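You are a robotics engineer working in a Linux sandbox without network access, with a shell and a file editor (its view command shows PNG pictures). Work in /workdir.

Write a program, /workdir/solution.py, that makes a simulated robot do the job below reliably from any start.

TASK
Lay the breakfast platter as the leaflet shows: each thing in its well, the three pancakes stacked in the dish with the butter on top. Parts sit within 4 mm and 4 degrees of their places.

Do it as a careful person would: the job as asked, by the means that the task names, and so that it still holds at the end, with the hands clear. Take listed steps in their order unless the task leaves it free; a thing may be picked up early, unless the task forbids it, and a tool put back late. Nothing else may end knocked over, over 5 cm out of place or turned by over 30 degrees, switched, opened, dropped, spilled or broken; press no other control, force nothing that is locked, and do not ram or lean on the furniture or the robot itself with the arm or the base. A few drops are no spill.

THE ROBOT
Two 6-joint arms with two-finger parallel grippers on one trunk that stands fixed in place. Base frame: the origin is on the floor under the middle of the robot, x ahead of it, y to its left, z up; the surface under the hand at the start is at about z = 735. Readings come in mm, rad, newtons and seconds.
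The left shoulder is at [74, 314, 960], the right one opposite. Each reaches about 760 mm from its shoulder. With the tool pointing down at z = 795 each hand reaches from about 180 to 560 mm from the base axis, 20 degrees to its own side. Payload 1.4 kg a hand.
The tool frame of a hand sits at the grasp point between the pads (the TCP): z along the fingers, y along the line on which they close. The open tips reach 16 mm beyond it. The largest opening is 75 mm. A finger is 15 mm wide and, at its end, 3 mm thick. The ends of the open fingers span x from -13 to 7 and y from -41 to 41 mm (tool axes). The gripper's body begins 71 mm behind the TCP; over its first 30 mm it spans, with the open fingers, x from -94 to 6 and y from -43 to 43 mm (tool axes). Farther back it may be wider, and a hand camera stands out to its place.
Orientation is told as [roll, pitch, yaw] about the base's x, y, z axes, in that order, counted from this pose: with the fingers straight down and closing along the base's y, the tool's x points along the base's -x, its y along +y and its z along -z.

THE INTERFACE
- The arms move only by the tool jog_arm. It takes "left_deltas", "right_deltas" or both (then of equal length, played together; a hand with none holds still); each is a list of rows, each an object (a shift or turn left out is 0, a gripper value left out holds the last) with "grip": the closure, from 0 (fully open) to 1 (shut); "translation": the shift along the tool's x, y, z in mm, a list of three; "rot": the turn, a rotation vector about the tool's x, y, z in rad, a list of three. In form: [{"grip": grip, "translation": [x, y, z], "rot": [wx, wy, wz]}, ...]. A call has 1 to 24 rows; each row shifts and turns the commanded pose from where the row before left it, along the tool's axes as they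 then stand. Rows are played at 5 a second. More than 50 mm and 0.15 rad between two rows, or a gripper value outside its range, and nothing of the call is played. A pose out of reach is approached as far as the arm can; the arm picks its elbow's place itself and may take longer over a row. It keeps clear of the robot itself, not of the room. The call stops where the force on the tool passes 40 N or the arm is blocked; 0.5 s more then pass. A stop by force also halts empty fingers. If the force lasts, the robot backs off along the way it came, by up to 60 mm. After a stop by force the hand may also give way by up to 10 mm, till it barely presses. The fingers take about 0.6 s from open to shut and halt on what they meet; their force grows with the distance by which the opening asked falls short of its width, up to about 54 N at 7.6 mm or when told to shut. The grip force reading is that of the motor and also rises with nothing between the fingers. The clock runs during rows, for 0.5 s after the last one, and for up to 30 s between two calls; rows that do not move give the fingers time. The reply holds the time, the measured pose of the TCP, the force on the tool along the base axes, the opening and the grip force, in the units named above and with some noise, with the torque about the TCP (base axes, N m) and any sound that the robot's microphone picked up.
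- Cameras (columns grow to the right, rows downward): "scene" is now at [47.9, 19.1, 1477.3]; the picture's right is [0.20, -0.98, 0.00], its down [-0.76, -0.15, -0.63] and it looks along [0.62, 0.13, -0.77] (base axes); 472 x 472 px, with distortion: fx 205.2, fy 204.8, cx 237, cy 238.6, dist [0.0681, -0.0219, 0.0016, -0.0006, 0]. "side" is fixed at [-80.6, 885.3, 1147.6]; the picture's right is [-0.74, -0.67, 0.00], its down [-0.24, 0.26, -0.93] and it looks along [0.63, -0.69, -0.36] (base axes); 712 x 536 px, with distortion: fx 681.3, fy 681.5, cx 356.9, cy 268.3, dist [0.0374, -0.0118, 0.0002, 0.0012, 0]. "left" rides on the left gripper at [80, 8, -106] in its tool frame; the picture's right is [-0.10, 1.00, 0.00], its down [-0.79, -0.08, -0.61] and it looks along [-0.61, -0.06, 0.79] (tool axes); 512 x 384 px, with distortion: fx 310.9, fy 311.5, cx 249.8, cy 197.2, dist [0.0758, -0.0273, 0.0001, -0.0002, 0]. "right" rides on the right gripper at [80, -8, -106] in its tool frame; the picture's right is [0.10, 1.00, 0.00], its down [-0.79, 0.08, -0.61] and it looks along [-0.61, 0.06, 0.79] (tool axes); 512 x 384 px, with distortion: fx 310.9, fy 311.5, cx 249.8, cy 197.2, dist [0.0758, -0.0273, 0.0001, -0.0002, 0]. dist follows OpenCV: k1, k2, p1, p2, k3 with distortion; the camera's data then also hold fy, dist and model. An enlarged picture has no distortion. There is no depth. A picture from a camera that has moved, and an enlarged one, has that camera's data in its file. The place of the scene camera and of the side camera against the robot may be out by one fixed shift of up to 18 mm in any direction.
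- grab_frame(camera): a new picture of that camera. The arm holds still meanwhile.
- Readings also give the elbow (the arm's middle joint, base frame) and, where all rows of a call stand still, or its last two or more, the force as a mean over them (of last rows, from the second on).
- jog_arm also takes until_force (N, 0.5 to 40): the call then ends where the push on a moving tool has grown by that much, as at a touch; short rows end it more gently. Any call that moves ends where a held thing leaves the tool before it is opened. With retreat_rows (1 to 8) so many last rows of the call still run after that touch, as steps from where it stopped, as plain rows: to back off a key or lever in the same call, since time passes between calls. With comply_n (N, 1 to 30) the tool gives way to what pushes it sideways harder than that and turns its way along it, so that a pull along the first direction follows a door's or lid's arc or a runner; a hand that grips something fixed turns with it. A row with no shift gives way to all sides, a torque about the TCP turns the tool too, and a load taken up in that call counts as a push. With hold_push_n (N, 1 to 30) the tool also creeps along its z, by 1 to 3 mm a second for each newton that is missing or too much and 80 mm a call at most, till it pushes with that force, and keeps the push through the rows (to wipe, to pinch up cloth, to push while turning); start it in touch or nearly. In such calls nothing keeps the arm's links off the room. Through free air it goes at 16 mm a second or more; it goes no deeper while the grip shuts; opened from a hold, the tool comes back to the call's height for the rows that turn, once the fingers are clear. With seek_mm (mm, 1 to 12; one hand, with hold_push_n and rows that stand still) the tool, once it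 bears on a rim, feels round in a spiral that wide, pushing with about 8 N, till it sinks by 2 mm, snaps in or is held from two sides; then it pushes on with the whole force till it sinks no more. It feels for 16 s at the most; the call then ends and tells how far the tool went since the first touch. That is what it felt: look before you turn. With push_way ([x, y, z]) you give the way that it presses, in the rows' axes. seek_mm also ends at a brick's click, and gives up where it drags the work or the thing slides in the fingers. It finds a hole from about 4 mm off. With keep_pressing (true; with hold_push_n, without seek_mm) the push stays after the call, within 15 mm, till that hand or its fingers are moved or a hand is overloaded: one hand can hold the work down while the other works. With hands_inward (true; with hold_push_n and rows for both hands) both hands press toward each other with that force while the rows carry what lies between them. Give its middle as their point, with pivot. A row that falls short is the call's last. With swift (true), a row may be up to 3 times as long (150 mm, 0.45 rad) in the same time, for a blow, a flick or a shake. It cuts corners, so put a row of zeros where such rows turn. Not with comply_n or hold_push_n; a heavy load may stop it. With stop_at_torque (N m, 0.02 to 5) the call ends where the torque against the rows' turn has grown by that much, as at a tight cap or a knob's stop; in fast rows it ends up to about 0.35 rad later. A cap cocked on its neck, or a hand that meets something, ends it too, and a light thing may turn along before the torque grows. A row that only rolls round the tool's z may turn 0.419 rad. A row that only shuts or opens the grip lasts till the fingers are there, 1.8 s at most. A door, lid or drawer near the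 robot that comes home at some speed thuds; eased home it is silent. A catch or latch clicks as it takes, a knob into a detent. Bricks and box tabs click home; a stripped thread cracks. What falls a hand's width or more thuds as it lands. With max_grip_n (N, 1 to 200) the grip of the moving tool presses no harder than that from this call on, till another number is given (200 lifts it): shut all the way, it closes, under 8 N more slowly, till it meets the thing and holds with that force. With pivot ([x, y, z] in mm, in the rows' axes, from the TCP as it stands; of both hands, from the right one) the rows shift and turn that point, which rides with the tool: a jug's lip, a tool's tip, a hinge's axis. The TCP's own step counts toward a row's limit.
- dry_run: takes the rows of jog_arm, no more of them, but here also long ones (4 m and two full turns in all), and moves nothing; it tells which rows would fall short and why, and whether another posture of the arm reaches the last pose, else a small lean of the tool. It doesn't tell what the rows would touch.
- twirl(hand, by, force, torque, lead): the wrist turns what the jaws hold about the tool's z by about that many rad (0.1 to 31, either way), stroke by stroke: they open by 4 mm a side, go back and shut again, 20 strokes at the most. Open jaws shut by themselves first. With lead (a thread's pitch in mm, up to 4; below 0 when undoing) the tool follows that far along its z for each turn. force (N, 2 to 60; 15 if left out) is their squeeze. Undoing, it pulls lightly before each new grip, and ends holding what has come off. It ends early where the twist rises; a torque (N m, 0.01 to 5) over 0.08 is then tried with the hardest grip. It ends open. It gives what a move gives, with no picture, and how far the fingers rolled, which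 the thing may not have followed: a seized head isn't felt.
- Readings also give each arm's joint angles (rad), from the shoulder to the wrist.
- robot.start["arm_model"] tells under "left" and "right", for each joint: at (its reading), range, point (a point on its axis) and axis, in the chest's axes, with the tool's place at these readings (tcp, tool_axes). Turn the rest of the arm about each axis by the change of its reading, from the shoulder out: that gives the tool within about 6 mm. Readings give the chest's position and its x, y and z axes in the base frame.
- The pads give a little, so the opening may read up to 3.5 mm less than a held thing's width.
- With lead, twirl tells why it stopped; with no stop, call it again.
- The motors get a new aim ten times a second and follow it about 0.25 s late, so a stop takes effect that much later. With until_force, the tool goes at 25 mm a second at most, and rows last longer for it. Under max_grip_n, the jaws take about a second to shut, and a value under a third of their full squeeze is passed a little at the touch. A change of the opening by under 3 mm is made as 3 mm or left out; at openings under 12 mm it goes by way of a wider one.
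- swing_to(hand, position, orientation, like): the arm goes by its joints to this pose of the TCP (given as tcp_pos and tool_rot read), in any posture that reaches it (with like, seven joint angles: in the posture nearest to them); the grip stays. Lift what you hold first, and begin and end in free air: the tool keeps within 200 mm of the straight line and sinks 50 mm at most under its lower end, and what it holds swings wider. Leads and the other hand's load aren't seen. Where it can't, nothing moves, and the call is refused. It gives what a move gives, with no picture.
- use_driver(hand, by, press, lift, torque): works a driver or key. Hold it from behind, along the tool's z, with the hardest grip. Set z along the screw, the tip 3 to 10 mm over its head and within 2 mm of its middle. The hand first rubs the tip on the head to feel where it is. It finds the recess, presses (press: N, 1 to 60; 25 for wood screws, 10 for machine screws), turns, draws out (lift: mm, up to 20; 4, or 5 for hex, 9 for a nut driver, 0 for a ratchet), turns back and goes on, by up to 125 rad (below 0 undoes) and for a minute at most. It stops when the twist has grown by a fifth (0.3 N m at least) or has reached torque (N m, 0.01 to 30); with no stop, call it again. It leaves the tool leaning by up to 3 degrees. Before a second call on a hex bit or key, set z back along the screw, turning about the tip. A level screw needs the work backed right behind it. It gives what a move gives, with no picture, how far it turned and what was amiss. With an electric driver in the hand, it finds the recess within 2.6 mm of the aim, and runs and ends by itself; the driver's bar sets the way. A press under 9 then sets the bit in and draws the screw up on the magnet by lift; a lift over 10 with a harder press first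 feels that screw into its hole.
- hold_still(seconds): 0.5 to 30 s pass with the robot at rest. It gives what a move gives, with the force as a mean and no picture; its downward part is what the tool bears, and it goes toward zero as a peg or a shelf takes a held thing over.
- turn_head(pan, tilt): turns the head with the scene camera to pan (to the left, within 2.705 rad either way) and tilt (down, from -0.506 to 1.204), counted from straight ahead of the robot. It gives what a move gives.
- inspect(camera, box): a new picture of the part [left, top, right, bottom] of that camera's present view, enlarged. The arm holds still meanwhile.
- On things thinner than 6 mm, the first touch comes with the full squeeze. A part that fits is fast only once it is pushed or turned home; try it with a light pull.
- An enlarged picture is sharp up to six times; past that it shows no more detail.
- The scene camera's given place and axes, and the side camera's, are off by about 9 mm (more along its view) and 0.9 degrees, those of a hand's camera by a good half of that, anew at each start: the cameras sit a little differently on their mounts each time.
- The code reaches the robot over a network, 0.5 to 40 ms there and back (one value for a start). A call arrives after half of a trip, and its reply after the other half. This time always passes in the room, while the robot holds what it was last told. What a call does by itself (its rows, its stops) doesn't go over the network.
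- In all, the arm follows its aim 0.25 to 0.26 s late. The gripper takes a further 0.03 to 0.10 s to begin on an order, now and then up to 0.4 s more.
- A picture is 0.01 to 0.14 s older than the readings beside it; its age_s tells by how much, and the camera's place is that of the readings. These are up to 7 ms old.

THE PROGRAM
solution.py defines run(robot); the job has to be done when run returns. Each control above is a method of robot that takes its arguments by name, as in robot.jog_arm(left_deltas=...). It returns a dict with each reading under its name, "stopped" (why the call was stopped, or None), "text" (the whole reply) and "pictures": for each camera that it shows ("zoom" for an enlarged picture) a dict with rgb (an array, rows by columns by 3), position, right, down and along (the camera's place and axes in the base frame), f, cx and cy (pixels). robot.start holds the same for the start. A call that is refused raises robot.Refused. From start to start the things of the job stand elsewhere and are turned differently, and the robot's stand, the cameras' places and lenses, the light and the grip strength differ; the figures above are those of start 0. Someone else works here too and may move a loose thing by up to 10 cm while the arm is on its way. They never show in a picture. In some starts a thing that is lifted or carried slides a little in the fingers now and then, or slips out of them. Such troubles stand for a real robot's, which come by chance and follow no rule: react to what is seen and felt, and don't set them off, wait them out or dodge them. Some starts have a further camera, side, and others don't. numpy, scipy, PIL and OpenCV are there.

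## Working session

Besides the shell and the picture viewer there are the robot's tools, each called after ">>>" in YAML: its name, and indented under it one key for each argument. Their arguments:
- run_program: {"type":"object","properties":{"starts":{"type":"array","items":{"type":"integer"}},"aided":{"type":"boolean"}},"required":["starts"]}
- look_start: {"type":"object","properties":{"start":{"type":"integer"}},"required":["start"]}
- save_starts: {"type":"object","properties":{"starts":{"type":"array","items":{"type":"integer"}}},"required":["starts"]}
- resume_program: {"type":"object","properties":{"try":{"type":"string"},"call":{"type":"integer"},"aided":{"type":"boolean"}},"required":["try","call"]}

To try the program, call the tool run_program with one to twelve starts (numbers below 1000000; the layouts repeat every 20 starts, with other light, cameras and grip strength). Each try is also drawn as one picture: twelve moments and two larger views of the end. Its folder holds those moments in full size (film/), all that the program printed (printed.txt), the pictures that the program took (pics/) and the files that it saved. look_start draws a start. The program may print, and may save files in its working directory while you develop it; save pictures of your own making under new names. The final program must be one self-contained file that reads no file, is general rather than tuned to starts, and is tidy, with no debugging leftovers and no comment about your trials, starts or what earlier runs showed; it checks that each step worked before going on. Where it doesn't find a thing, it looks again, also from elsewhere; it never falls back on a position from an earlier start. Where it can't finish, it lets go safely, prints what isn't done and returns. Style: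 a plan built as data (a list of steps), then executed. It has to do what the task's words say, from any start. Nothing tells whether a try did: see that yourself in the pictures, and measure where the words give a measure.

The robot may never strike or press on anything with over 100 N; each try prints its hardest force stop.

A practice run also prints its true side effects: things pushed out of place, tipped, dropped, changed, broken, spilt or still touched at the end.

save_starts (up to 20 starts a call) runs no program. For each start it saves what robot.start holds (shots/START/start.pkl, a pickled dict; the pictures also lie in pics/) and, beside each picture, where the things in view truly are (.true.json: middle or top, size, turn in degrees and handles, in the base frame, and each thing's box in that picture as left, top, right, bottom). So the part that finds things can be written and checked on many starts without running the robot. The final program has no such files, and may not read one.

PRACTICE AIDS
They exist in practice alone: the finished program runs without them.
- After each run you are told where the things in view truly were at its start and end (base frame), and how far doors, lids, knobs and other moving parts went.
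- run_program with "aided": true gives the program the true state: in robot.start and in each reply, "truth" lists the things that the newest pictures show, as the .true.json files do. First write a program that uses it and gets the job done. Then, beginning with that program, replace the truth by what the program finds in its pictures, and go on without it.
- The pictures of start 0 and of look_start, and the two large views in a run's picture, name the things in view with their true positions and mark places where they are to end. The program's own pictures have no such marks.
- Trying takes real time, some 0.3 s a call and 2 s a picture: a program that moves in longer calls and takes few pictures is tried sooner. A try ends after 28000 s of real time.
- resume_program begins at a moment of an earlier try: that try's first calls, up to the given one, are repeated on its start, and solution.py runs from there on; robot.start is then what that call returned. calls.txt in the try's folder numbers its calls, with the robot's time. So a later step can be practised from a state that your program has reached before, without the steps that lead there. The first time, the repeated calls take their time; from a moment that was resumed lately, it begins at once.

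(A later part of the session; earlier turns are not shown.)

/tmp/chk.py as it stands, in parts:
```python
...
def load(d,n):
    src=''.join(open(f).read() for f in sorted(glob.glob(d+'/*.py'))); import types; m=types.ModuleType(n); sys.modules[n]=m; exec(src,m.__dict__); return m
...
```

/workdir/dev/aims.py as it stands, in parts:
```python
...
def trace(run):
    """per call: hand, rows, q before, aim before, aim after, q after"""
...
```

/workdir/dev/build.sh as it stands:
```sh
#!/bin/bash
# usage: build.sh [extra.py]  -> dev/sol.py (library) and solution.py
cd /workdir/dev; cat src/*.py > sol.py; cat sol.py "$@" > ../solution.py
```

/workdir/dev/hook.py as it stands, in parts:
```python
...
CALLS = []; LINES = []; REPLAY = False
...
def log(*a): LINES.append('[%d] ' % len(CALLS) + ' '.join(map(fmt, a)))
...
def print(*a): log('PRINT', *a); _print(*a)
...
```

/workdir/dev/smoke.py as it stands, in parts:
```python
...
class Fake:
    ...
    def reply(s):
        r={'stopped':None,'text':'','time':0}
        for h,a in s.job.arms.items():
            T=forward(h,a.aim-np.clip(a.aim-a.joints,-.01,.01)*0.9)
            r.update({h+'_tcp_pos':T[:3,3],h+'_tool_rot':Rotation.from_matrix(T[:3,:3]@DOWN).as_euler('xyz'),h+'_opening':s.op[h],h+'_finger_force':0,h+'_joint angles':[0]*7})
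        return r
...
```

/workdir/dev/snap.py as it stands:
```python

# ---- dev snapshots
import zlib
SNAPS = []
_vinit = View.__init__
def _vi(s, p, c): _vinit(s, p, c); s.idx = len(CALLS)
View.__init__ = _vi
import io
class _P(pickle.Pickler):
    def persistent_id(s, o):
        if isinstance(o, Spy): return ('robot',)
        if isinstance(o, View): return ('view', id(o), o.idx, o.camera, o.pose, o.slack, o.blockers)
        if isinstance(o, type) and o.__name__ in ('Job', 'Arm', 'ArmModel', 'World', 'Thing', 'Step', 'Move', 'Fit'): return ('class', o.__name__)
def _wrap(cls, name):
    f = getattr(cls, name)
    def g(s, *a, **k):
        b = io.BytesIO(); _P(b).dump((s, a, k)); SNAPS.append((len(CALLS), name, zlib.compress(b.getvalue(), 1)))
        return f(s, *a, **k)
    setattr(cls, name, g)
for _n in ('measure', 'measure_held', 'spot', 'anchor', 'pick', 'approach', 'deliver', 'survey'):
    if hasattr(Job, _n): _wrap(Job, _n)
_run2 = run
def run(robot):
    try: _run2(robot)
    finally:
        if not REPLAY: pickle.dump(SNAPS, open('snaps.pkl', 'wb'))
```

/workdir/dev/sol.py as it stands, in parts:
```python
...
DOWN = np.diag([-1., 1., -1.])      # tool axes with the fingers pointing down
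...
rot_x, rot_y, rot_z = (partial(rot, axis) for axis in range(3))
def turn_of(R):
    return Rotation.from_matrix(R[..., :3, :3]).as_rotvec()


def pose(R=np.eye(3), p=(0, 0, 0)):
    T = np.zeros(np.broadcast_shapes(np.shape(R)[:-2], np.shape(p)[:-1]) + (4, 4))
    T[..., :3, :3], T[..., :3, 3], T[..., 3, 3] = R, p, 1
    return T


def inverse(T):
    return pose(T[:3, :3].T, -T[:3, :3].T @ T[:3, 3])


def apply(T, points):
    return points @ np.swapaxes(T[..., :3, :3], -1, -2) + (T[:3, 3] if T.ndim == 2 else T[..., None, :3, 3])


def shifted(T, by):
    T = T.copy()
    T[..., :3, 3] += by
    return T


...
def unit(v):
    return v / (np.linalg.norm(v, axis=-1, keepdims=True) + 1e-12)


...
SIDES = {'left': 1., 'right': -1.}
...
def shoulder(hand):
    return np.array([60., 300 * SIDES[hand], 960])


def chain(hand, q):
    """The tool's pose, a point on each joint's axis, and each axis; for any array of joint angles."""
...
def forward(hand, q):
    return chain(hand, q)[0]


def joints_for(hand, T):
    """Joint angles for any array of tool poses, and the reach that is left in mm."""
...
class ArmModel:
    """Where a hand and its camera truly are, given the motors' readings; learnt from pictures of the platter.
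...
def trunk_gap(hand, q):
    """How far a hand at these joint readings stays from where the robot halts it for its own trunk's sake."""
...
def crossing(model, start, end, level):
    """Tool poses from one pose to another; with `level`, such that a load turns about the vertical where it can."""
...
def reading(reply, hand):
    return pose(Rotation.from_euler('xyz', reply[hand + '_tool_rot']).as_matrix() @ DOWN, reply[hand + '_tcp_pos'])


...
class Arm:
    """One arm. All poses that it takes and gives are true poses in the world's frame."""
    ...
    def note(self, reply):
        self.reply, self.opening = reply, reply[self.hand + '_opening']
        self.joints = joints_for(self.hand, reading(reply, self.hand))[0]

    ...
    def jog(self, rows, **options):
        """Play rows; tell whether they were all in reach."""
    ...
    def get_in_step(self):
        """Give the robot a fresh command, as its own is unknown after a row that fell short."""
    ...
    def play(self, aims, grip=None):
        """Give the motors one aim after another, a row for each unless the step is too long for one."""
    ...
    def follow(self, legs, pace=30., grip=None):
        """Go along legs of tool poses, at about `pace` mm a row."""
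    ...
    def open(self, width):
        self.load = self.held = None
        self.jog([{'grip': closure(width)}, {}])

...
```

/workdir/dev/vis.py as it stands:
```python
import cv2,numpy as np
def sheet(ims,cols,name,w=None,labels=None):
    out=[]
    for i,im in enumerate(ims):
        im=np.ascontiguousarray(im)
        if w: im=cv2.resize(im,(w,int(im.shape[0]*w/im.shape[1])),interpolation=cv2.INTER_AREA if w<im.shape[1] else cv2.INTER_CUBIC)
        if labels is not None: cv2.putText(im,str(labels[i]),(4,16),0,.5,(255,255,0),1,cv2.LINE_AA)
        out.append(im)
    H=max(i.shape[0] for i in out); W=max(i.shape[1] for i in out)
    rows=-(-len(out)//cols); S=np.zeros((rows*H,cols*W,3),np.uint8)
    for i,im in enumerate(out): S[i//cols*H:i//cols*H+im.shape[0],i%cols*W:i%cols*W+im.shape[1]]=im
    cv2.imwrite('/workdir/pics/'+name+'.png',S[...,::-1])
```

>>> run_program:
  starts: [1,2]

```text
start 1: the program ran to its end; ended at 757 s after 273 calls; force stops 0; side effects: none; picture: runs/020_start1/film.png
truly, at the start (base frame, mm): breakfast platter middle [415.0, 25.0, 742.0], turned -90.0 degrees; blue pancake dish middle [497.0, 385.0, 756.0], turned -48.0 degrees; mini pancake middle [347.0, 433.0, 755.0], turned -93.0 degrees; mini pancake middle [336.0, 341.0, 755.0], turned -23.0 degrees; mini pancake middle [261.0, 487.0, 754.0], turned -85.0 degrees; butter cube middle [246.0, 271.0, 750.0], turned 105.0 degrees; white egg cup middle [431.0, 250.0, 762.0], turned 62.0 degrees; boiled egg middle [340.0, 221.0, 763.0], turned 46.0 degrees; blue coffee cup middle [515.0, -236.0, 772.0], turned -122.0 degrees; corked syrup cruet middle [390.0, -387.0, 788.0], turned 31.0 degrees; white jam pot middle [547.0, -414.0, 763.0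], turned -60.0 degrees; jam pot lid middle [322.0, -392.0, 756.0], turned 85.0 degrees; rolled red napkin middle [341.0, -206.0, 759.0], turned -92.0 degrees; dessert fork middle [339.0, -266.0, 751.0], turned -90.0 degrees; egg spoon middle [337.0, -322.0, 751.0], turned -94.0 degrees; green prep board middle [400.0, -296.0, 739.0], turned -92.0 degrees
truly, at the end (base frame, mm): breakfast platter middle [415.0, 25.0, 742.0], turned -90.0 degrees; blue pancake dish middle [497.0, 385.0, 756.0], turned -48.0 degrees; mini pancake middle [347.0, 433.0, 755.0], turned -93.0 degrees; mini pancake middle [336.0, 341.0, 755.0], turned -23.0 degrees; mini pancake middle [261.0, 487.0, 754.0], turned -85.0 degrees; butter cube middle [246.0, 271.0, 750.0], turned 105.0 degrees; white egg cup middle [431.0, 250.0, 762.0], turned 62.0 degrees; boiled egg middle [340.0, 221.0, 763.0], turned 46.0 degrees; blue coffee cup middle [515.0, -236.0, 772.0], turned -122.0 degrees; corked syrup cruet middle [390.0, -387.0, 788.0], turned 31.0 degrees; white jam pot middle [547.0, -414.0, 763.0], turned -60.0 degrees; jam pot lid middle [322.0, -392.0, 756.0], turned 85.0 degrees; rolled red napkin middle [341.0, -206.0, 759.0], turned -92.0 degrees; dessert fork middle [339.0, -266.0, 751.0], turned -90.0 degrees; egg spoon middle [337.0, -322.0, 751.0], turned -94.0 degrees; green prep board middle [381.0, 357.0, 746.0], turned -93.0 degrees

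start 2: the program ran to its end; ended at 754 s after 274 calls; force stops 0; side effects: none; picture: runs/020_start2/film.png
truly, at the start (base frame, mm): breakfast platter middle [413.0, 66.0, 742.0], turned -90.0 degrees; blue pancake dish middle [489.0, 510.0, 756.0], turned 67.0 degrees; mini pancake middle [357.0, 477.0, 755.0], turned -90.0 degrees; mini pancake middle [350.0, 385.0, 755.0], turned -20.0 degrees; mini pancake middle [261.0, 503.0, 755.0], turned 27.0 degrees; butter cube middle [270.0, 368.0, 750.0], turned -80.0 degrees; white egg cup middle [458.0, 344.0, 762.0], turned -178.0 degrees; boiled egg middle [580.0, 197.0, 755.0], turned -79.0 degrees; blue coffee cup middle [511.0, -196.0, 772.0], turned 175.0 degrees; corked syrup cruet middle [469.0, -281.0, 788.0], turned -21.0 degrees; white jam pot middle [542.0, -358.0, 763.0], turned 86.0 degrees; jam pot lid middle [304.0, -361.0, 756.0], turned -66.0 degrees; rolled red napkin middle [297.0, -175.0, 759.0], turned -94.0 degrees; dessert fork middle [327.0, -227.0, 751.0], turned -88.0 degrees; egg spoon middle [327.0, -283.0, 751.0], turned -92.0 degrees; green prep board middle [395.0, 403.0, 746.0], turned -90.0 degrees
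truly, at the end (base frame, mm): breakfast platter middle [413.0, 66.0, 742.0], turned -90.0 degrees; blue pancake dish middle [489.0, 510.0, 756.0], turned 67.0 degrees; mini pancake middle [357.0, 477.0, 755.0], turned -90.0 degrees; mini pancake middle [350.0, 385.0, 755.0], turned -20.0 degrees; mini pancake middle [261.0, 503.0, 755.0], turned 27.0 degrees; butter cube middle [270.0, 368.0, 750.0], turned -80.0 degrees; white egg cup middle [458.0, 344.0, 762.0], turned -178.0 degrees; boiled egg middle [580.0, 197.0, 755.0], turned -79.0 degrees; blue coffee cup middle [511.0, -196.0, 772.0], turned 175.0 degrees; corked syrup cruet middle [469.0, -281.0, 788.0], turned -21.0 degrees; white jam pot middle [542.0, -358.0, 763.0], turned 86.0 degrees; jam pot lid middle [304.0, -361.0, 756.0], turned -66.0 degrees; rolled red napkin middle [297.0, -175.0, 759.0], turned -94.0 degrees; dessert fork middle [327.0, -227.0, 751.0], turned -88.0 degrees; egg spoon middle [327.0, -283.0, 751.0], turned -92.0 degrees; green prep board middle [395.0, 403.0, 746.0], turned -90.0 degrees
```

```bash
cd /workdir/dev; bash build.sh hook.py snap.py; cat > a9.py <<'E'
import pickle,sys,numpy as np,glob
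np.set_printoptions(precision=1,suppress=True,linewidth=220)
O=[o for f in glob.glob(f'/workdir/runs/{sys.argv[1]}_*/out.pkl') for o in pickle.load(open(f,'rb'))]
for tag in sorted({o['tag'] for o in O}):
    for lo,hi in ((0,22),(22,400)):
        e=np.array([o['errs'] for o in O if o['tag']==tag and lo<o['spare']<=hi])
        if len(e): print(tag,(lo,hi),len(e),'xy med',np.median(np.linalg.norm(e[...,:2],axis=-1),0),'max',np.max(np.linalg.norm(e[...,:2],axis=-1),0),'z',np.sqrt((e[...,2]**2).mean(0)))
for o in O[:32:3]: print(o['tag'],'%.0f'%o['spare'],o['r']*1e3,o['on']*8e3,*o['errs'][1:,:3])
E
python a9.py 020
```

```text
(1, 3) (0, 22) 8 xy med [4.  2.2 2.4 1.4 2.3 1.7 3.2 2.7] max [21.4  4.9  5.3  3.7  3.5  4.   3.9  4.4] z [10.8  3.3  3.4  4.8  4.3  3.3  5.1  3.3]
(1, 3) (22, 400) 8 xy med [2.1 1.5 1.5 1.  1.8 1.5 1.7 2.4] max [5.2 3.6 3.7 1.9 3.2 3.  2.9 4.2] z [6.2 5.6 1.5 2.  1.6 1.8 2.8 3.4]
(1, 6) (0, 22) 8 xy med [4.3 1.5 1.7 1.7 1.4 1.9 2.1 1.4] max [21.3  3.3  2.7  3.2  2.7  2.5  4.5  2.5] z [13.8  3.8  3.2  3.5  4.7  2.9  4.5  4.6]
(1, 6) (22, 400) 8 xy med [2.5 1.6 1.4 1.3 2.  2.  2.  1.3] max [4.4 4.2 4.8 4.7 3.  3.6 2.8 2.7] z [5.8 1.9 2.4 2.2 2.1 3.2 1.4 2.2]
(1.8, 3) (0, 22) 8 xy med [3.  2.5 2.3 1.9 1.8 1.4 1.9 1.7] max [28.8  7.6  3.6  3.9  3.   3.9  3.6  3. ] z [11.5  4.8  2.9  3.4  3.5  4.2  3.6  4.5]
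(1.8, 3) (22, 400) 8 xy med [1.9 1.6 1.7 1.2 1.1 1.1 0.8 1.1] max [3.  5.9 2.3 2.8 2.3 2.5 2.4 3.6] z [4.  0.8 1.7 3.5 1.8 2.2 1.8 1.7]
(1.8, 6) (0, 22) 8 xy med [4.4 1.5 1.9 1.8 1.1 1.6 2.  1.5] max [18.4  8.9  2.6  3.   2.8  4.3  3.7  4.1] z [10.   2.9  3.   3.1  2.9  4.4  3.9  5.5]
(1.8, 6) (22, 400) 8 xy med [2.3 2.2 1.2 1.8 1.7 1.7 1.8 1.3] max [3.5 3.9 3.4 2.4 3.  3.7 2.4 2.5] z [4.4 3.3 2.1 1.9 2.3 2.5 1.4 2.5]
(1, 3) 96 [  5.   13.6   8.  -14.3  12.3  12. ] [ 0.  22.1  0.  -8.   0.   0. ] [-0.7 -0.5  1.6] [-0.2 -1.4  0.4] [-0.1 -1.  -1.6] [ 1.3 -0.1  0.5] [-1.   0.2  0.7] [0.3 0.4 1. ] [-0.5 -0.   0.6]
(1.8, 6) 97 [  9.   24.7  14.4 -26.8  22.   21.6] [ 0.  22.1  0.  -8.7  0.   0. ] [-0.9 -2.6 -1.6] [0.5 0.9 0.6] [ 0.7 -1.4  1.1] [-1.4  1.3 -1.4] [-0.3  1.   1.1] [1.  0.3 0.8] [-0.4  1.1 -0.4]
(1.8, 3) 99 [  9.   25.1  14.4 -25.8  21.8  21.6] [ 0.  22.5  0.  -8.1 -0.   0. ] [-0.  -1.4  1.5] [-2.   1.1 -1.3] [ 1.8 -2.1  1.8] [-0.9  0.8  0. ] [ 0.1 -0.2 -0.7] [0.2 0.4 0.7] [ 0.3 -0.9 -1.2]
(1, 6) 9 [  5.   11.5   8.  -10.7  14.6  12. ] [ 0.  17.8  0.  -6.5 -0.   0. ] [-0.4 -1.6  0.5] [ 0.6 -0.2  0.6] [-0.1  1.6  4.7] [ 1.3 -0.6 -0.5] [ 2.1 -0.5  1.1] [ 0.6 -0.2 -1.7] [-1.3 -0.7 -2.8]
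(1, 3) 10 [  5.   11.    8.  -10.1  14.8  12. ] [ 0.  17.7  0.  -5.7 -0.   0. ] [-0.6 -0.  -3.1] [ 1.4 -1.8  5.8] [0.4 0.1 2.1] [-0.1 -0.5 -6.9] [ 0.8 -0.5  0.8] [-0.8  1.1  2.1] [-1.5 -0.  -5.5]
(1.8, 6) 12 [  9.   20.2  14.4 -18.8  26.3  21.6] [ 0.  17.8  0.  -6.1 -0.   0. ] [-0.1 -1.  -2.4] [-1.1  1.2 -1.9] [ 1.5 -1.4  1. ] [ 0.4 -0.3  3.6] [-1.   0.2 -5.4] [-0.2 -0.2  1.6] [ 0.8  0.1 -2.6]
(1.8, 3) 49 [  9.   18.2  14.4 -22.   30.3  21.6] [ 0.  16.3  0.  -5.6  0.   0. ] [-3.7  4.1  0.9] [-1.   1.4  0. ] [-0.3 -1.1 -0.1] [ 2.3 -0.4  0.1] [-0.2 -0.2 -1. ] [-1.4 -2.   0.3] [2.8 2.2 3.2]
(1, 6) 46 [  5.   10.3   8.  -12.5  16.9  12. ] [ 0.  16.2  0.  -5.9 -0.   0. ] [-1.5  0.7  0.4] [-0.3  0.5 -0.9] [-1.3  2.3 -1.8] [ 1.3 -0.5  2.5] [ 0.  -0.5 -3. ] [ 0.5 -1.1 -1.1] [ 0.7 -1.2 -2.4]
(1, 3) 11 [ -5.    9.5   8.  -11.5 -12.4  12. ] [ 0.  15.2  0.  -6.2  0.   0. ] [-0.7 -3.3 -7.1] [ 5.3 -0.4  3.3] [-1.6 -2.6 -5.1] [-0.2  2.7  3.5] [-0.7  2.7  4.1] [-0.2  3.4  6.4] [ 1.4 -2.4 -2. ]
(1.8, 6) 11 [ -9.   16.9  14.4 -17.6 -21.9  21.6] [ 0.  15.2  0.  -4.8 -0.   0. ] [ 5.9 -6.6 -4.2] [-2.3  0.8  0. ] [0.8 0.1 2.5] [ 0.4 -0.2  2.5] [1.5 1.  3.6] [ 0.1 -0.3 -5.4] [-0.8 -0.2  2.8]
(1.8, 3) 10 [ -9.   16.8  14.4 -18.3 -22.1  21.6] [ 0.  15.1  0.  -4.9 -0.   0. ] [ 7.5 -1.3  5.4] [ 0.6  0.5 -1.4] [-3.7  0.1 -2.3] [ 0.7 -0.5 -1.2] [-0.3 -0.3  3.1] [2.9 1.5 6. ] [-0.2 -1.3 -1.7]
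```

```bash
cd /workdir/dev; cat > a9b.py <<'E'
from load import *
np.set_printoptions(precision=0,formatter={'float':lambda x:'%4.0f'%x})
PO=[('left', pose(rot_z(-.5) @ DOWN, (350, 80, 880))), ('left', pose(rot_z(-.5) @ DOWN, (480, 70, 880))), ('right', pose(rot_z(.7) @ rot_y(-.45) @ DOWN, (500, 0, 890))), ('right', pose(rot_z(.7) @ rot_y(-.45) @ DOWN, (550, 55, 890)))]
for f in glob.glob('/workdir/runs/020_*/out.pkl'):
  O=pickle.load(open(f,'rb'))
  for k,(h,T) in enumerate(PO):
    sp=np.mean([o['spare'] for o in O[8*k:8*k+8]])
    while joints_for(h,T)[1]<sp: T=shifted(T,unit(shoulder(h)-T[:3,3])*(1,1,0))
    q=joints_for(h,T)[0]; tool,P,A=chain(h,q); J=np.c_[np.cross(A,apply(tool,np.array([0,0,25.]))-P),A].T
    E=np.array([np.linalg.solve(J,o['errs'][2:].T).T for o in O[8*k:8*k+8]])*1e3
    print(h,'%.0f'%sp,'sd',E.std((0,1)),'lag1',100*(E[:,1:3]*E[:,:2]).mean((0,1))/(E[:,:3]**2).mean((0,1)),'corr23,34,24 %.2f %.2f %.2f'%tuple(np.corrcoef(E.reshape(-1,6).T)[[1,2,1],[2,3,3]]))
    if k in (0,2) and 'start1' in f:
        for e in E[[2,3]]: print(*e)
E
python a9b.py; head -c 900 ../runs/020_start1/calls.txt
```

```text
left 100 sd [   3    7    9    9    3    4] lag1 [ -26  -39  -31   -1  -24  -49] corr23,34,24 -0.80 -0.88 0.74
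[  -6    8   -9   13   -6   -7] [   4   -9    4    1    4    7] [  -1    4    1   -6   -2   -3] [   4  -15   12  -16   -0    2] [   4   -0    3    2    7    8] [  -3   -6    2   -3   -5   -8]
[  -5    3   -7    8   -3    2] [   3   -3   -0   -3    3    1] [  -1    1    5    0    1    5] [  -3  -15   17  -12   -4   -8] [  -4   -3    1   -2   -3   -2] [  -3   -8   13  -10   -1   -1]
left 11 sd [   2   15   27   19    3    3] lag1 [   5  -56  -24  -49  -76  -43] corr23,34,24 -0.89 -0.96 0.87
right 38 sd [   3    9   13   11    4    4] lag1 [  -6  -84  -87  -67  -68  -69] corr23,34,24 -0.82 -0.85 0.80
[   4    1   -1    1    2   -2] [  -2    2   -5    8   -2   -1] [  -3    0    1   -8    1    2] [  -0   -6   16  -13   -1   -2] [  -1   -9   14   -3    2   -3] [   0   -3   -2  -10   -2   -1]
[   1    5  -16   16   -4   -6] [  -5  -15   19  -15   -2    4] [  -1   10   -5    2    0   -6] [   2  -15   24  -23    3   -1] [   4    3    2    4    4    4] [   5  -18   24  -26    4   -3]
right 11 sd [   3   12   23   14    3    4] lag1 [  29  -20  -22  -18  -83  -11] corr23,34,24 -0.85 -0.92 0.81
left 100 sd [   2    9    8    9    3    4] lag1 [ -20  -10  -22  -56  -85  -73] corr23,34,24 -0.84 -0.88 0.83
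left 11 sd [   2   13   24   17    3    4] lag1 [  15  -46  -76  -78  -40  -73] corr23,34,24 -0.76 -0.96 0.75
right 37 sd [   2    8   14   11    4    3] lag1 [ -13  -50  -27  -21  -32   -9] corr23,34,24 -0.83 -0.90 0.85
right 11 sd [   2   12   23   16    3    4] lag1 [  22  -68    1  -18  -57  -87] corr23,34,24 -0.76 -0.92 0.82
1 4.8 s jog_arm
2 8.7 s jog_arm
3 13.7 s jog_arm
4 16.2 s jog_arm
5 18.1 s jog_arm
6 20.1 s jog_arm
7 22.0 s jog_arm
8 23.9 s jog_arm
9 26.6 s jog_arm
10 28.8 s jog_arm
11 31.5 s jog_arm
12 34.0 s jog_arm
13 36.5 s jog_arm
14 39.1 s jog_arm
15 41.6 s jog_arm
16 44.1 s jog_arm
17 47.4 s jog_arm
18 50.2 s jog_arm
19 53.5 s jog_arm
20 56.2 s jog_arm
21 58.2 s jog_arm
22 60.1 s jog_arm
23 62.2 s jog_arm
24 64.3 s jog_arm
25 67.1 s jog_arm
26 69.2 s jog_arm
27 71.9 s jog_arm
28 75.0 s jog_arm
29 77.6 s jog_arm
30 80.1 s jog_arm
31 82.8 s jog_arm
32 85.5 s jog_arm
33 88.9 s jog_arm
34 91.6 s jog_arm
35 95.1 s jog_arm
36 97.8 s jog_arm
37 99.8 s jog_arm
38 101.7 s jog_arm
39 103.6 s jog_arm
40 105.6 s jog_arm
41 108.4 s jog_arm
42 110.5 s jog_arm
43 113.2 s jog_arm
44 116.2 s jog_arm
45 118.7 s jog_arm
46 121.2 s jog_arm
47 123.8 s jog_arm
48 126.4 s jog_arm
49 129.7 s jog_arm
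50 132.4 s jog_ar
```

```bash
cd /workdir/dev; python - <<'E'
from aims import *
np.set_printoptions(precision=2)
t=trace('019_1')
def W(h,q,a):
    tool,P,A=chain(h,q); J=np.c_[np.cross(A,tool[:3,3]-P)/1e3,A].T
    return -np.linalg.solve(J.T,ArmModel.GAIN*(a-q))
for i in list(range(117,125))+list(range(141,151))+list(range(209,220)):
    if i in t:
        h,rows,q0,a0,a1,q1,r=t[i]; o='right' if h=='left' else 'left'
        print(i,len(rows),'step %.1f'%np.linalg.norm((forward(h,a1)-forward(h,a0))[:3,3]),'dq',(1e3*(q1-q0)).round(),'F',r.get(h+'_mean force'),r[h+'_ft_torque'],'pred',W(h,q1,a1).round(2),'other',r.get(o+'_mean force'))
E
```

```text
117 7 step 49.1 dq [   1.  120.   34. -129.   -7.  -12.] F [0.37, -0.9, 2.24] [0.04, 0.05, 0.08] pred [ 4.02 -2.75  5.13  0.4   1.07  0.26] other [-0.57, 1.48, -0.81]
118 3 step 32.3 dq [ -1. -19. -21.  10.   0.  -3.] F [0.11, -0.97, -2.92] [0.05, -0.07, -0.03] pred [ 4.4  -1.01 -7.94  0.63  1.03  0.23] other [-0.64, 1.19, -0.62]
119 3 step 33.2 dq [-2. 14. 19.  1. -5.  1.] F [0.31, -0.74, 1.72] [0.05, -0.04, 0.03] pred [ 1.8  -2.37  3.09  0.43  0.31  0.09] other [-0.83, 1.78, -0.72]
120 3 step 30.0 dq [  4.  -4.  -3. -10.  -1.  -1.] F [-0.55, -0.09, -2.29] [0.07, 0.03, 0.05] pred [ 4.87  1.69 -7.76  0.16  1.38  0.25] other [-0.31, 1.33, -1.04]
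121 6 step 35.6 dq [  3.  54.  13. -74.   1.   1.] F [0.33, 0.58, 2.29] [0.03, 0.04, 0.04] pred [ 6.69  0.56  4.44 -0.18  1.76  0.37] other [-0.83, 1.67, -0.47]
122 3 step 6.7 dq [ -7.  -0.  16. -12.  -1.  -8.] F [0.24, -0.63, 2.26] [0.03, 0.06, 0.08] pred [ 1.21 -2.22  5.92  0.2   0.36  0.12] other [-0.82, 1.28, -0.68]
123 2 step 0.0 dq [-1.  5. -1.  1. -0. -2.] F [-0.78, -1.02, 2.29] [0.01, 0.02, -0.01] pred [ 2.52 -1.88  4.71  0.19  0.69  0.16] other [-0.74, 1.5, -0.68]
124 1 step 0.0 dq [ 0.  0.  0. -0.  0.  0.] F [-1.51, -0.86, 3.37] [0.02, -0.02, 0.04] pred [ 2.56 -1.88  4.6   0.2   0.7   0.16] other [-0.68, 1.35, -0.3]
141 7 step 52.6 dq [   1.   75.   64. -111.   -4.   24.] F [-0.11, 0.24, 2.13] [0.02, 0.08, -0.04] pred [ 0.65  0.95  5.03  0.14  0.31 -0.21] other [-0.57, 1.23, -0.26]
142 3 step 6.7 dq [  6.   7.  -1. -12.  -9.   1.] F [-0.81, 0.54, 2.21] [0.05, 0.07, -0.05] pred [-1.22  2.61  4.61 -0.13 -0.06 -0.06] other [-0.75, 0.85, 0.17]
143 5 step 18.8 dq [ -1.  46.  14. -44.   0.  -1.] F [0.27, 0.94, 1.92] [-0.01, 0.08, -0.04] pred [-3.67  0.3   5.97  0.4  -0.71  0.06] other [-0.51, 0.91, -0.46]
144 3 step 6.9 dq [  1.  12.   0. -10.   3.   1.] F [-1.69, -0.19, 1.72] [-0.09, 0.02, -0.02] pred [-3.64 -0.02  5.26  0.18 -0.76  0.07] other [-0.41, 0.93, -0.63]
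145 3 step 25.4 dq [-6. -2. -5. -1.  7. -0.] F [-0.49, -0.2, -2.47] [-0.09, -0.02, -0.04] pred [ 1.05 -0.11 -4.59 -0.44  0.42 -0.16] other [-0.01, 1.21, -0.65]
146 3 step 6.2 dq [ -1.   1.  -1. -10. -10.  -0.] F [0.22, -0.35, -2.11] [0.04, 0.1, -0.06] pred [ 1.35  0.78 -3.97 -0.36  0.59 -0.18] other [-0.61, 0.98, -0.31]
147 3 step 8.0 dq [ 1. -2.  3.  1.  0. -1.] F [0.33, 0.53, -2.32] [0.03, -0.01, -0.02] pred [-0.44 -0.71 -4.66  0.08 -0.14 -0.11] other [-0.35, 1.05, -0.6]
148 3 step 3.2 dq [-2.  1. -2. 13.  0.  2.] F [1.14, 0.02, -2.53] [0.06, -0.01, -0.07] pred [ 1.4  -0.09 -4.65 -0.13  0.33 -0.17] other [-0.34, 1.03, -0.47]
149 2 step 0.0 dq [-1. -1. -0. 10.  1. -1.] F [0.98, -0.01, -1.35] [0.11, -0.04, -0.03] pred [ 1.45  0.16 -4.12 -0.2   0.43 -0.18] other [-0.41, 0.78, -0.53]
150 1 step 0.0 dq [ 1. -0. -0. -2.  1.  2.] F [0.86, 0.22, 0.1] [0.06, 0.02, -0.09] pred [ 1.5  -0.03 -4.11 -0.15  0.43 -0.17] other [-0.49, 0.96, -0.28]
209 3 step 5.5 dq [ -6.   2.  21. -17.  -8.   0.] F [-0.43, -0.51, 2.1] [0.07, -0.01, 0.06] pred [-0.08 -2.7   5.    0.75  0.08  0.06] other [-0.35, 0.52, 0.19]
210 3 step 7.8 dq [ 5.  3. -1. -3. -0. -1.] F [-0.94, 1.18, 1.53] [0.12, 0.0, 0.04] pred [ 1.72 -0.7   3.97  0.39  0.44  0.04] other [-0.15, 0.46, -0.05]
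211 3 step 23.3 dq [  0.  -2. -13.  -3.   0.   2.] F [-2.01, 1.99, -1.17] [0.04, -0.01, 0.01] pred [ 4.09 -2.4  -1.68  0.79  0.96  0.02] other [-0.23, 0.29, -0.25]
212 3 step 30.0 dq [ 1. 12.  2. 11.  1. -0.] F [-1.43, 1.84, 1.43] [-0.04, -0.04, 0.05] pred [ 3.22 -1.56  4.26  0.48  0.61  0.08] other [-0.25, 0.78, -0.06]
213 3 step 21.6 dq [-0. -1. -2.  9. -1. -2.] F [1.63, -0.61, -0.71] [-0.02, -0.06, 0.05] pred [ 14.13 -10.71  -1.79   2.75   3.33  -0.2 ] other [-0.49, 0.38, -0.01]
214 3 step 11.7 dq [ 0. -1. -0.  0. -0.  1.] F [1.01, 0.04, -2.58] [-0.01, -0.03, 0.06] pred [ 8.14 -5.93 -5.11  1.6   1.91 -0.07] other [-0.36, 0.68, 0.17]
215 3 step 4.6 dq [ 0. -7. -3.  1.  1. -0.] F [0.87, -0.23, -2.62] [-0.01, -0.05, 0.08] pred [ 8.21 -6.06 -5.12  1.64  1.93 -0.08] other [-0.35, 0.74, -0.14]
216 3 step 32.3 dq [  0.   1.  20. -23.  -0.  -2.] F [1.22, -0.76, 1.72] [0.09, 0.05, 0.08] pred [-4.74  4.43  2.72 -0.99 -1.24  0.21] other [0.14, 0.51, 0.1]
217 3 step 2.1 dq [ 0.  1. -0. -1. -0.  0.] F [-0.19, 0.71, 2.11] [0.07, 0.01, 0.06] pred [-6.86  6.11  3.22 -1.39 -1.72  0.25] other [-0.29, 0.56, -0.27]
218 1 step 4.9 dq [ 0. -1.  1. -0. -0.  0.] F None [0.08, -0.01, 0.02] pred [-4.78  4.29  1.43 -0.99 -1.27  0.22] other None
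219 2 step 0.0 dq [ 0.  0.  0. -0.  0.  0.] F [-0.41, 0.87, 1.38] [0.03, 0.01, 0.05] pred [-4.81  4.32  1.38 -1.   -1.28  0.22] other [-0.18, 0.57, -0.11]
```

```bash
cd /workdir/dev; cat > exp10.py <<'E'


import pickle
def run(robot):
    OUT = []
    arms = {h: Arm(robot, h) for h in SIDES}
    park = lambda h, a: a.follow([crossing(a.model, a.tool, pose(rot_z(.9 * SIDES[h]) @ DOWN, (220, 540 * SIDES[h], 980)), False)])
    for h, a in arms.items(): park(h, a)
    h = 'left'; a = arms[h]; T0 = pose(rot_z(-.5) @ DOWN, (380, 80, 960))
    a.follow([crossing(a.model, a.tool, T0, False)]); q0 = a.aim; d = np.array([1, 1, -1, 1, 1, 1.])
    for n, m, size in ((1, 0, .02), (1, 6, .02), (6, 0, .02), (6, 3, .02), (2, 1, .008), (1, 1, .003)):
        a.play([q0 - d * .04] * 2); a.play([q0, q0 + d * .01, q0 + d * .02])
        for k in range(10):
            s = a.aim; a.play([s + d * size * x for x in np.linspace(0, 1, n + 1)[1:]] + [s + d * size] * m)
            OUT.append(((n, m, size), 'move', (a.aim - a.joints) * d))
            if size > .01 and k % 2:
                for tag, rows in (('zero', [{}] * 3), ('tiny', [{'translation': [.02, 0, 0]}, {'translation': [-.02, 0, 0]}, {}])):
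                    before = a.joints; a.jog(rows); OUT.append(((n, m, size), tag, (a.joints - before) * d))
    park(h, a)
    pickle.dump(OUT, open('out.pkl', 'wb'))
E
bash build.sh exp10.py
```

```text
(no output)
```

>>> run_program:
  starts: [1]
  aided: true

```text
start 1: the program ran to its end; ended at 167 s after 124 calls; force stops 0; side effects: none; picture: runs/021_start1/film.png
truly, at the start (base frame, mm): breakfast platter middle [415.0, 25.0, 742.0], turned -90.0 degrees; blue pancake dish middle [497.0, 385.0, 756.0], turned -48.0 degrees; mini pancake middle [347.0, 433.0, 755.0], turned -93.0 degrees; mini pancake middle [336.0, 341.0, 755.0], turned -23.0 degrees; mini pancake middle [261.0, 487.0, 754.0], turned -85.0 degrees; butter cube middle [246.0, 271.0, 750.0], turned 105.0 degrees; white egg cup middle [431.0, 250.0, 762.0], turned 62.0 degrees; boiled egg middle [340.0, 221.0, 763.0], turned 46.0 degrees; blue coffee cup middle [515.0, -236.0, 772.0], turned -122.0 degrees; corked syrup cruet middle [390.0, -387.0, 788.0], turned 31.0 degrees; white jam pot middle [547.0, -414.0, 763.0], turned -60.0 degrees; jam pot lid middle [322.0, -392.0, 756.0], turned 85.0 degrees; rolled red napkin middle [341.0, -206.0, 759.0], turned -92.0 degrees; dessert fork middle [339.0, -266.0, 751.0], turned -90.0 degrees; egg spoon middle [337.0, -322.0, 751.0], turned -94.0 degrees; green prep board middle [400.0, -296.0, 739.0], turned -92.0 degrees
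truly, at the end (base frame, mm): breakfast platter middle [415.0, 25.0, 742.0], turned -90.0 degrees; blue pancake dish middle [497.0, 385.0, 756.0], turned -48.0 degrees; mini pancake middle [347.0, 433.0, 755.0], turned -93.0 degrees; mini pancake middle [336.0, 341.0, 755.0], turned -23.0 degrees; mini pancake middle [261.0, 487.0, 754.0], turned -85.0 degrees; butter cube middle [246.0, 271.0, 750.0], turned 105.0 degrees; white egg cup middle [431.0, 250.0, 762.0], turned 62.0 degrees; boiled egg middle [340.0, 221.0, 763.0], turned 46.0 degrees; blue coffee cup middle [515.0, -236.0, 772.0], turned -122.0 degrees; corked syrup cruet middle [390.0, -387.0, 788.0], turned 31.0 degrees; white jam pot middle [547.0, -414.0, 763.0], turned -60.0 degrees; jam pot lid middle [322.0, -392.0, 756.0], turned 85.0 degrees; rolled red napkin middle [341.0, -206.0, 759.0], turned -92.0 degrees; dessert fork middle [339.0, -266.0, 751.0], turned -90.0 degrees; egg spoon middle [337.0, -322.0, 751.0], turned -94.0 degrees; green prep board middle [381.0, 357.0, 746.0], turned -93.0 degrees
```

```bash
cd /workdir/dev; bash build.sh hook.py snap.py; python - <<'E'
import pickle,numpy as np
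np.set_printoptions(precision=0,formatter={'float':lambda x:'%5.1f'%x},linewidth=200)
O=pickle.load(open('/workdir/runs/021_start1/out.pkl','rb'))
for k in dict.fromkeys((a,b) for a,b,c in O):
    v=np.array([c for a,b,c in O if (a,b)==k])*1e3; print(k,'mean',v.mean(0),'sd',v.std(0),'J4',v[:,3].round().astype(int))
E
```

```text
((1, 0, 0.02), 'move') mean [ -0.1  20.9  30.2  14.5  11.6   9.3] sd [  7.6   9.0   7.2   7.6   8.7   8.6] J4 [14 15 23  3 22  8 24  5 23  8]
((1, 0, 0.02), 'zero') mean [ -0.9  -0.1   0.8   0.9   1.4   0.9] sd [  1.4   0.9   0.8   1.2   2.6   1.5] J4 [ 3 -1  1  1  1]
((1, 0, 0.02), 'tiny') mean [ -0.1   0.1   0.7   0.1   0.1  -0.1] sd [  0.2   0.6   0.4   0.6   0.1   0.1] J4 [ 0  0  0 -1  1]
((1, 6, 0.02), 'move') mean [ -0.3  19.7  25.8  12.6   9.5   7.6] sd [  7.7   9.4   9.6   9.4   7.9   6.9] J4 [ 8  6 23 -1 23  6 23  8 26  5]
((1, 6, 0.02), 'zero') mean [ -1.5  -0.2   0.6  -0.1  -0.1  -0.3] sd [  0.9   1.2   2.2   1.7   0.4   0.6] J4 [-3  0  0  2  1]
((1, 6, 0.02), 'tiny') mean [ -0.2   0.0   0.2  -0.2   0.1   0.2] sd [  0.1   1.3   2.0   1.6   0.2   0.7] J4 [ 1 -3  0  1  0]
((6, 0, 0.02), 'move') mean [ 12.1  70.6  92.6  72.4  21.5  21.0] sd [  4.3  38.6  61.9  48.5   5.1   5.9] J4 [ 12  16  23  40  58  78  94 116 134 155]
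((6, 0, 0.02), 'zero') mean [  0.6   1.6   0.7   1.0   1.3   1.6] sd [  0.5   2.4   1.2   1.6   0.9   1.0] J4 [ 1  1  4 -1  1]
((6, 0, 0.02), 'tiny') mean [  0.2   0.0  -0.2  -0.2  -0.0   0.2] sd [  0.1   0.3   0.6   0.3   0.0   0.1] J4 [ 0  0  0  0 -1]
((6, 3, 0.02), 'move') mean [ 16.7 111.3 181.2 128.1  30.8  25.5] sd [  3.1   8.5  13.5  11.3   2.8   1.7] J4 [121 118 125 116 120 127 125 133 141 155]
((6, 3, 0.02), 'zero') mean [  0.2   0.2   0.4   0.2  -0.0   0.2] sd [  0.1   0.4   0.6   0.2   0.0   0.1] J4 [0 0 0 0 0]
((6, 3, 0.02), 'tiny') mean [  0.2   0.6   0.9   0.4  -0.0   0.2] sd [  0.1   0.2   0.6   0.3   0.0   0.1] J4 [1 1 0 0 0]
((2, 1, 0.008), 'move') mean [ 17.6 107.6 177.0 121.9  33.7  26.6] sd [  2.1   3.7   7.1   4.9   2.9   1.6] J4 [118 117 118 125 119 115 122 125 126 132]
((1, 1, 0.003), 'move') mean [ 20.6 103.1 167.5 117.3  35.2  25.9] sd [  1.8   4.4   5.0   4.9   1.6   2.3] J4 [124 119 112 114 118 122 125 111 113 116]
```

```bash
cd /workdir/dev; cat > exp11.py <<'E'


def _run(robot):
    arms = {h: Arm(robot, h) for h in SIDES}
    park = lambda h, a: a.follow([crossing(a.model, a.tool, pose(rot_z(.9 * SIDES[h]) @ DOWN, (220, 540 * SIDES[h], 980)), False)])
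    for h, a in arms.items(): park(h, a)
    h = 'left'; a = arms[h]; T0 = pose(rot_z(-.5) @ DOWN, (380, 80, 960)); f = lambda v: ' '.join('%4.0f' % x for x in v)
    def reset():
        a.follow([crossing(a.model, a.tool, T0, False)]); a.in_step = False; a.get_in_step()
    reset(); d = np.array([1, 1, -1, 1, 1, 1.])
    log(robot.dry_run(left_deltas=[{'translation': [1.3, 0, 0]}])['text'][:400])
    for tag, between in (('none', None), ('zero', [{}] * 3), ('tiny', [{'translation': [.02, 0, 0]}, {'translation': [-.02, 0, 0]}, {}]), ('wait', 'wait')):
        reset(); s = a.aim; a.play([s - d * .04] * 2); a.play([s, s + d * .02, s + d * .04])
        for k in range(7):
            a.play([a.aim + d * .02]); log(tag, f((a.aim - a.joints) * d * 1e3), a.reply['time'])
            if between == 'wait': a.note(robot.hold_still(seconds=3))
            elif between: a.jog(between)
    for axis in (1, 2):
        reset(); e = np.eye(3)[axis]
        a.jog([{'translation': (-15 * e).tolist()}] * 3); a.jog([{'translation': (6 * e).tolist()}] * 6)
        for s in (.2, .45, .7, 1.3):
            T = reading(a.reply, h); a.jog([{'translation': (s * e).tolist()}] * 24); log('shift', axis, s, 24 * s, (inverse(T) @ reading(a.reply, h))[:3, 3])
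    reset(); a.jog([{'rot': [0, 0, .03]}] * 3)
    for s in (.0004, .0014, .004, .007):
        T = reading(a.reply, h); a.jog([{'rot': [0, 0, s]}] * 24); log('turn', s * 1e3, 24 * s * 1e3, 1e3 * turn_of(inverse(T) @ reading(a.reply, h)))
    reset(); s0 = a.aim; a.play([s0 - d * .04] * 2); a.play([s0, s0 + d * .01, s0 + d * .02])
    for k in range(9):
        s = a.aim; a.play([s + d * .02 * x for x in np.linspace(0, 1, 7)[1:]]); log('six', f((a.aim - a.joints) * d * 1e3), np.array2string(np.array(CALLS[-1][1]['left_deltas'][0]['translation']), precision=2), a.reply['text'][:150] * (not a.reply['text'].startswith('time')))
    reset(); park(h, a)
E
bash build.sh hook.py exp11.py
```

```text
(no output)
```

>>> run_program:
  starts: [1]
  aided: true

```text
start 1: the program ran to its end; ended at 203 s after 123 calls; force stops 0; side effects: none; picture: runs/022_start1/film.png
truly, at the start (base frame, mm): breakfast platter middle [415.0, 25.0, 742.0], turned -90.0 degrees; blue pancake dish middle [497.0, 385.0, 756.0], turned -48.0 degrees; mini pancake middle [347.0, 433.0, 755.0], turned -93.0 degrees; mini pancake middle [336.0, 341.0, 755.0], turned -23.0 degrees; mini pancake middle [261.0, 487.0, 754.0], turned -85.0 degrees; butter cube middle [246.0, 271.0, 750.0], turned 105.0 degrees; white egg cup middle [431.0, 250.0, 762.0], turned 62.0 degrees; boiled egg middle [340.0, 221.0, 763.0], turned 46.0 degrees; blue coffee cup middle [515.0, -236.0, 772.0], turned -122.0 degrees; corked syrup cruet middle [390.0, -387.0, 788.0], turned 31.0 degrees; white jam pot middle [547.0, -414.0, 763.0], turned -60.0 degrees; jam pot lid middle [322.0, -392.0, 756.0], turned 85.0 degrees; rolled red napkin middle [341.0, -206.0, 759.0], turned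 -92.0 degrees; dessert fork middle [339.0, -266.0, 751.0], turned -90.0 degrees; egg spoon middle [337.0, -322.0, 751.0], turned -94.0 degrees; green prep board middle [400.0, -296.0, 739.0], turned -92.0 degrees
truly, at the end (base frame, mm): breakfast platter middle [415.0, 25.0, 742.0], turned -90.0 degrees; blue pancake dish middle [497.0, 385.0, 756.0], turned -48.0 degrees; mini pancake middle [347.0, 433.0, 755.0], turned -93.0 degrees; mini pancake middle [336.0, 341.0, 755.0], turned -23.0 degrees; mini pancake middle [261.0, 487.0, 754.0], turned -85.0 degrees; butter cube middle [246.0, 271.0, 750.0], turned 105.0 degrees; white egg cup middle [431.0, 250.0, 762.0], turned 62.0 degrees; boiled egg middle [340.0, 221.0, 763.0], turned 46.0 degrees; blue coffee cup middle [515.0, -236.0, 772.0], turned -122.0 degrees; corked syrup cruet middle [390.0, -387.0, 788.0], turned 31.0 degrees; white jam pot middle [547.0, -414.0, 763.0], turned -60.0 degrees; jam pot lid middle [322.0, -392.0, 756.0], turned 85.0 degrees; rolled red napkin middle [341.0, -206.0, 759.0], turned -92.0 degrees; dessert fork middle [339.0, -266.0, 751.0], turned -90.0 degrees; egg spoon middle [337.0, -322.0, 751.0], turned -94.0 degrees; wooden crank knob middle [510.0, -590.0, 753.0], turned -90.0 degrees
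```

```bash
cd /workdir/dev; bash build.sh hook.py snap.py; cat ../runs/022_start1/log.txt | cut -c1-200
```

```text
[5] every row is in reach
[10] none    8   33   33   23   19   18 19.30
[11] none    8   33   38   23   20   17 20.10
[13] none    0    2   11    0    1   -4 21.60
[14] none    9   21   28   16   19   17 22.40
[15] none    5   39   46   36   19   19 23.30
[17] none    0    1    8   -0    1   -5 24.70
[18] none    8   21   29   17   17   14 25.40
[23] zero    7   25   26   19   22   18 30.30
[25] zero    7   23   22   14   22   19 32.30
[27] zero    5   40   39   31   18   15 34.20
[30] zero    8   -6    2   -0   -4   -2 36.70
[32] zero    7   13   19   18   14   15 38.60
[34] zero    8   34   42   38   22   22 40.40
[37] zero   10   -9   -3   -3   -2   -2 43.00
[43] tiny    8   20   10    7   21   18 49.10
[45] tiny    4   33   29   19   18   14 51.10
[47] tiny    6   39   44   30   20   14 52.90
[50] tiny    4  -14   -7   -4   -3    0 55.50
[52] tiny    8    7   16   18   15   20 57.30
[55] tiny    3  -12   -4   -1   -5   -0 59.90
[57] tiny    6    8   17   20   13   17 61.70
[63] wait    8   28   19   11   21   18 68.00
[65] wait    9   31   26   17   24   23 72.20
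[67] wait    4   43   45   33   17   16 76.50
[70] wait    7    6    7    3   -2   -5 81.50
[72] wait    5   26   27   24   16   11 85.70
[75] wait    7    7   20   11   -3   -5 90.70
[77] wait    7   27   38   30   16   14 94.90
[83] shift 1 0.20 4.80 [3.4 3.3 3.7]
[84] shift 1 0.45 10.80 [-0.3 13.7  2.5]
[85] shift 1 0.70 16.80 [-0.9 15.3 -0.4]
[86] shift 1 1.30 31.20 [-0.  31.8 -0. ]
[92] shift 2 0.20 4.80 [-1.1  0.1  4.7]
[93] shift 2 0.45 10.80 [ 0.6 -0.2 12.3]
[94] shift 2 0.70 16.80 [-2.6 -0.  12.9]
[95] shift 2 1.30 31.20 [-1.9 -0.8 23.3]
[99] turn 0.40 9.60 [-1.1  1.2 14. ]
[100] turn 1.40 33.60 [ 0.8 -3.7 26. ]
[101] turn 4.00 96.00 [-1.6 -0.8 94. ]
[102] turn 7.00 168.00 [  1.6  -2.8 168.1]
[109] six   17   72   45   33   28   -3 [-0.13 -0.92  0.39] 
[110] six   19   90   68   55   32    0 [-0.12 -0.93  0.37] 
[111] six   22  108   94   75   30    3 [-0.12 -0.93  0.34] 
[112] six   26  120  112   92   33    9 [-0.11 -0.93  0.32] 
[113] six   26  131  148  111   31   13 [-0.11 -0.94  0.29] 
[114] six   26  147  170  128   33   10 [-0.1  -0.94  0.26] 
[115] six   29  164  202  149   36   15 [-0.09 -0.94  0.24] 
[116] six   33  181  234  167   37   19 [-0.09 -0.94  0.21] 
[117] six   32  197  263  187   39   19 [-0.08 -0.94  0.18] 
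[123] end real 162
```

```bash
cd /workdir/dev; python - <<'E'
from load import *
st,calls=pickle.load(open('/workdir/runs/022_start1/calls.pkl','rb'))
for i in list(range(6,18))+list(range(106,119)):
    n,k,r=calls[i-1]; t=r['text']; extra=[l for l in t.split('\n') if not l.startswith(('time','left_','right_','chest','head','left joints'))]
    print(i,n,len(k.get('left_deltas',[])),r['left_tcp_pos'],r['left_joint angles'],extra)
E
```

```text
6 jog_arm 4 [385.2, 84.8, 960.3] [0.572, 0.668, 0.0, 1.011, 1.461, 1.564, 0.084] []
7 swing_to 0 [385.7, 84.5, 960.6] [0.572, 0.667, 0.0, 1.011, 1.459, 1.564, 0.086] []
8 jog_arm 2 [393.9, 94.4, 958.7] [0.534, 0.649, 0.0, 1.044, 1.424, 1.543, 0.059] []
9 jog_arm 3 [378.7, 78.2, 960.0] [0.604, 0.677, 0.0, 1.0, 1.478, 1.59, 0.103] []
10 jog_arm 1 [376.8, 74.0, 958.7] [0.62, 0.696, 0.0, 0.974, 1.497, 1.604, 0.122] []
11 jog_arm 1 [372.1, 70.4, 955.6] [0.641, 0.716, 0.0, 0.96, 1.517, 1.625, 0.145] []
12 jog_arm 1 [371.0, 69.4, 955.5] [0.648, 0.716, 0.0, 0.96, 1.518, 1.634, 0.155] ['left hand out of reach, approached as far as the arm can: row 1 (row 1: joint 4 at its end (1 is at the shoulder); short by 4.0 mm and 0.017 rad)']
13 swing_to 0 [371.7, 70.3, 955.5] [0.644, 0.716, 0.0, 0.96, 1.517, 1.634, 0.154] []
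14 jog_arm 1 [369.1, 67.3, 955.7] [0.656, 0.716, 0.0, 0.958, 1.52, 1.635, 0.154] []
15 jog_arm 1 [365.3, 61.6, 955.8] [0.679, 0.716, 0.0, 0.958, 1.52, 1.655, 0.173] []
16 jog_arm 1 [365.7, 62.4, 955.9] [0.681, 0.716, 0.0, 0.958, 1.52, 1.662, 0.178] ['left hand out of reach, approached as far as the arm can: row 1 (row 1: joint 4 at its end (1 is at the shoulder); short by 5.0 mm and 0.035 rad)']
17 swing_to 0 [366.9, 62.8, 956.1] [0.677, 0.716, 0.0, 0.958, 1.518, 1.66, 0.178] []Traceback (most recent call last):
  File "<stdin>", line 4, in <module>
KeyError: 'text'
```

```bash
cd /workdir/dev; python - <<'E'
from load import *
T0 = pose(rot_z(-.5) @ DOWN, (340, 130, 890)); q=joints_for('left',T0)[0]; d=np.array([1,1,-1,-1,1,1.])
for s in (-.04,0,.1,.22): T=forward('left',q+d*s); print(q+d*s,T[:3,3],joints_for('left',T)[1],trunk_gap('left',q+d*s))
E
cat > exp11.py <<'E'


def _run(robot):
    arms = {h: Arm(robot, h) for h in SIDES}
    park = lambda h, a: a.follow([crossing(a.model, a.tool, pose(rot_z(.9 * SIDES[h]) @ DOWN, (220, 540 * SIDES[h], 980)), False)])
    for h, a in arms.items(): park(h, a)
    h = 'left'; a = arms[h]; T0 = pose(rot_z(-.5) @ DOWN, (340, 130, 890)); OUT = []
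    a.follow([crossing(a.model, a.tool, T0, False)]); a.in_step = False; a.get_in_step(); q0 = a.aim; d = np.array([1, 1, -1, -1, 1, 1.])
    for n, m, size in ((1, 0, .02), (1, 6, .02), (6, 0, .02), (6, 3, .02), (2, 1, .008), (1, 1, .003)):
        a.play([q0 - d * .04] * 2); a.play([q0, q0 + d * .01, q0 + d * .02])
        for k in range(10):
            s = a.aim; a.play([s + d * size * x for x in np.linspace(0, 1, n + 1)[1:]] + [s + d * size] * m)
            OUT.append(((n, m, size), 'move', (a.aim - a.joints) * d))
            if size > .01 and k % 3 == 2:
                for tag, rows in (('zero', [{}] * 3), ('tiny', [{'translation': [.02, 0, 0]}, {'translation': [-.02, 0, 0]}, {}])):
                    before = a.joints; a.jog(rows); OUT.append(((n, m, size), tag, (a.joints - before) * d))
    for n in (1, 5):
        for k in range(10):
            a.play([q0 - d * .04] * 2 + [q0 + d * .04 * x for x in np.linspace(0, 1, n + 1)] + [q0 + d * .04]); OUT.append((n, 'repeat', (a.aim - a.joints) * d))
    park(h, a)
    pickle.dump(OUT, open('out.pkl', 'wb'))
E
bash build.sh hook.py exp11.py
```

```text
[0.5  0.39 1.71 1.09 1.53 0.  ] [327.29 146.3  896.26] 132.45939533018947 145.19488866361746
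[0.54 0.43 1.67 1.05 1.57 0.04] [340. 130. 890.] 125.6341846177379 142.16491962375255
[0.64 0.53 1.57 0.95 1.67 0.14] [367.47  84.03 874.96] 109.2594570607605 132.170946392766
[0.76 0.65 1.45 0.83 1.79 0.26] [390.42  20.63 858.39] 90.9541693443743 111.72629597641388
```

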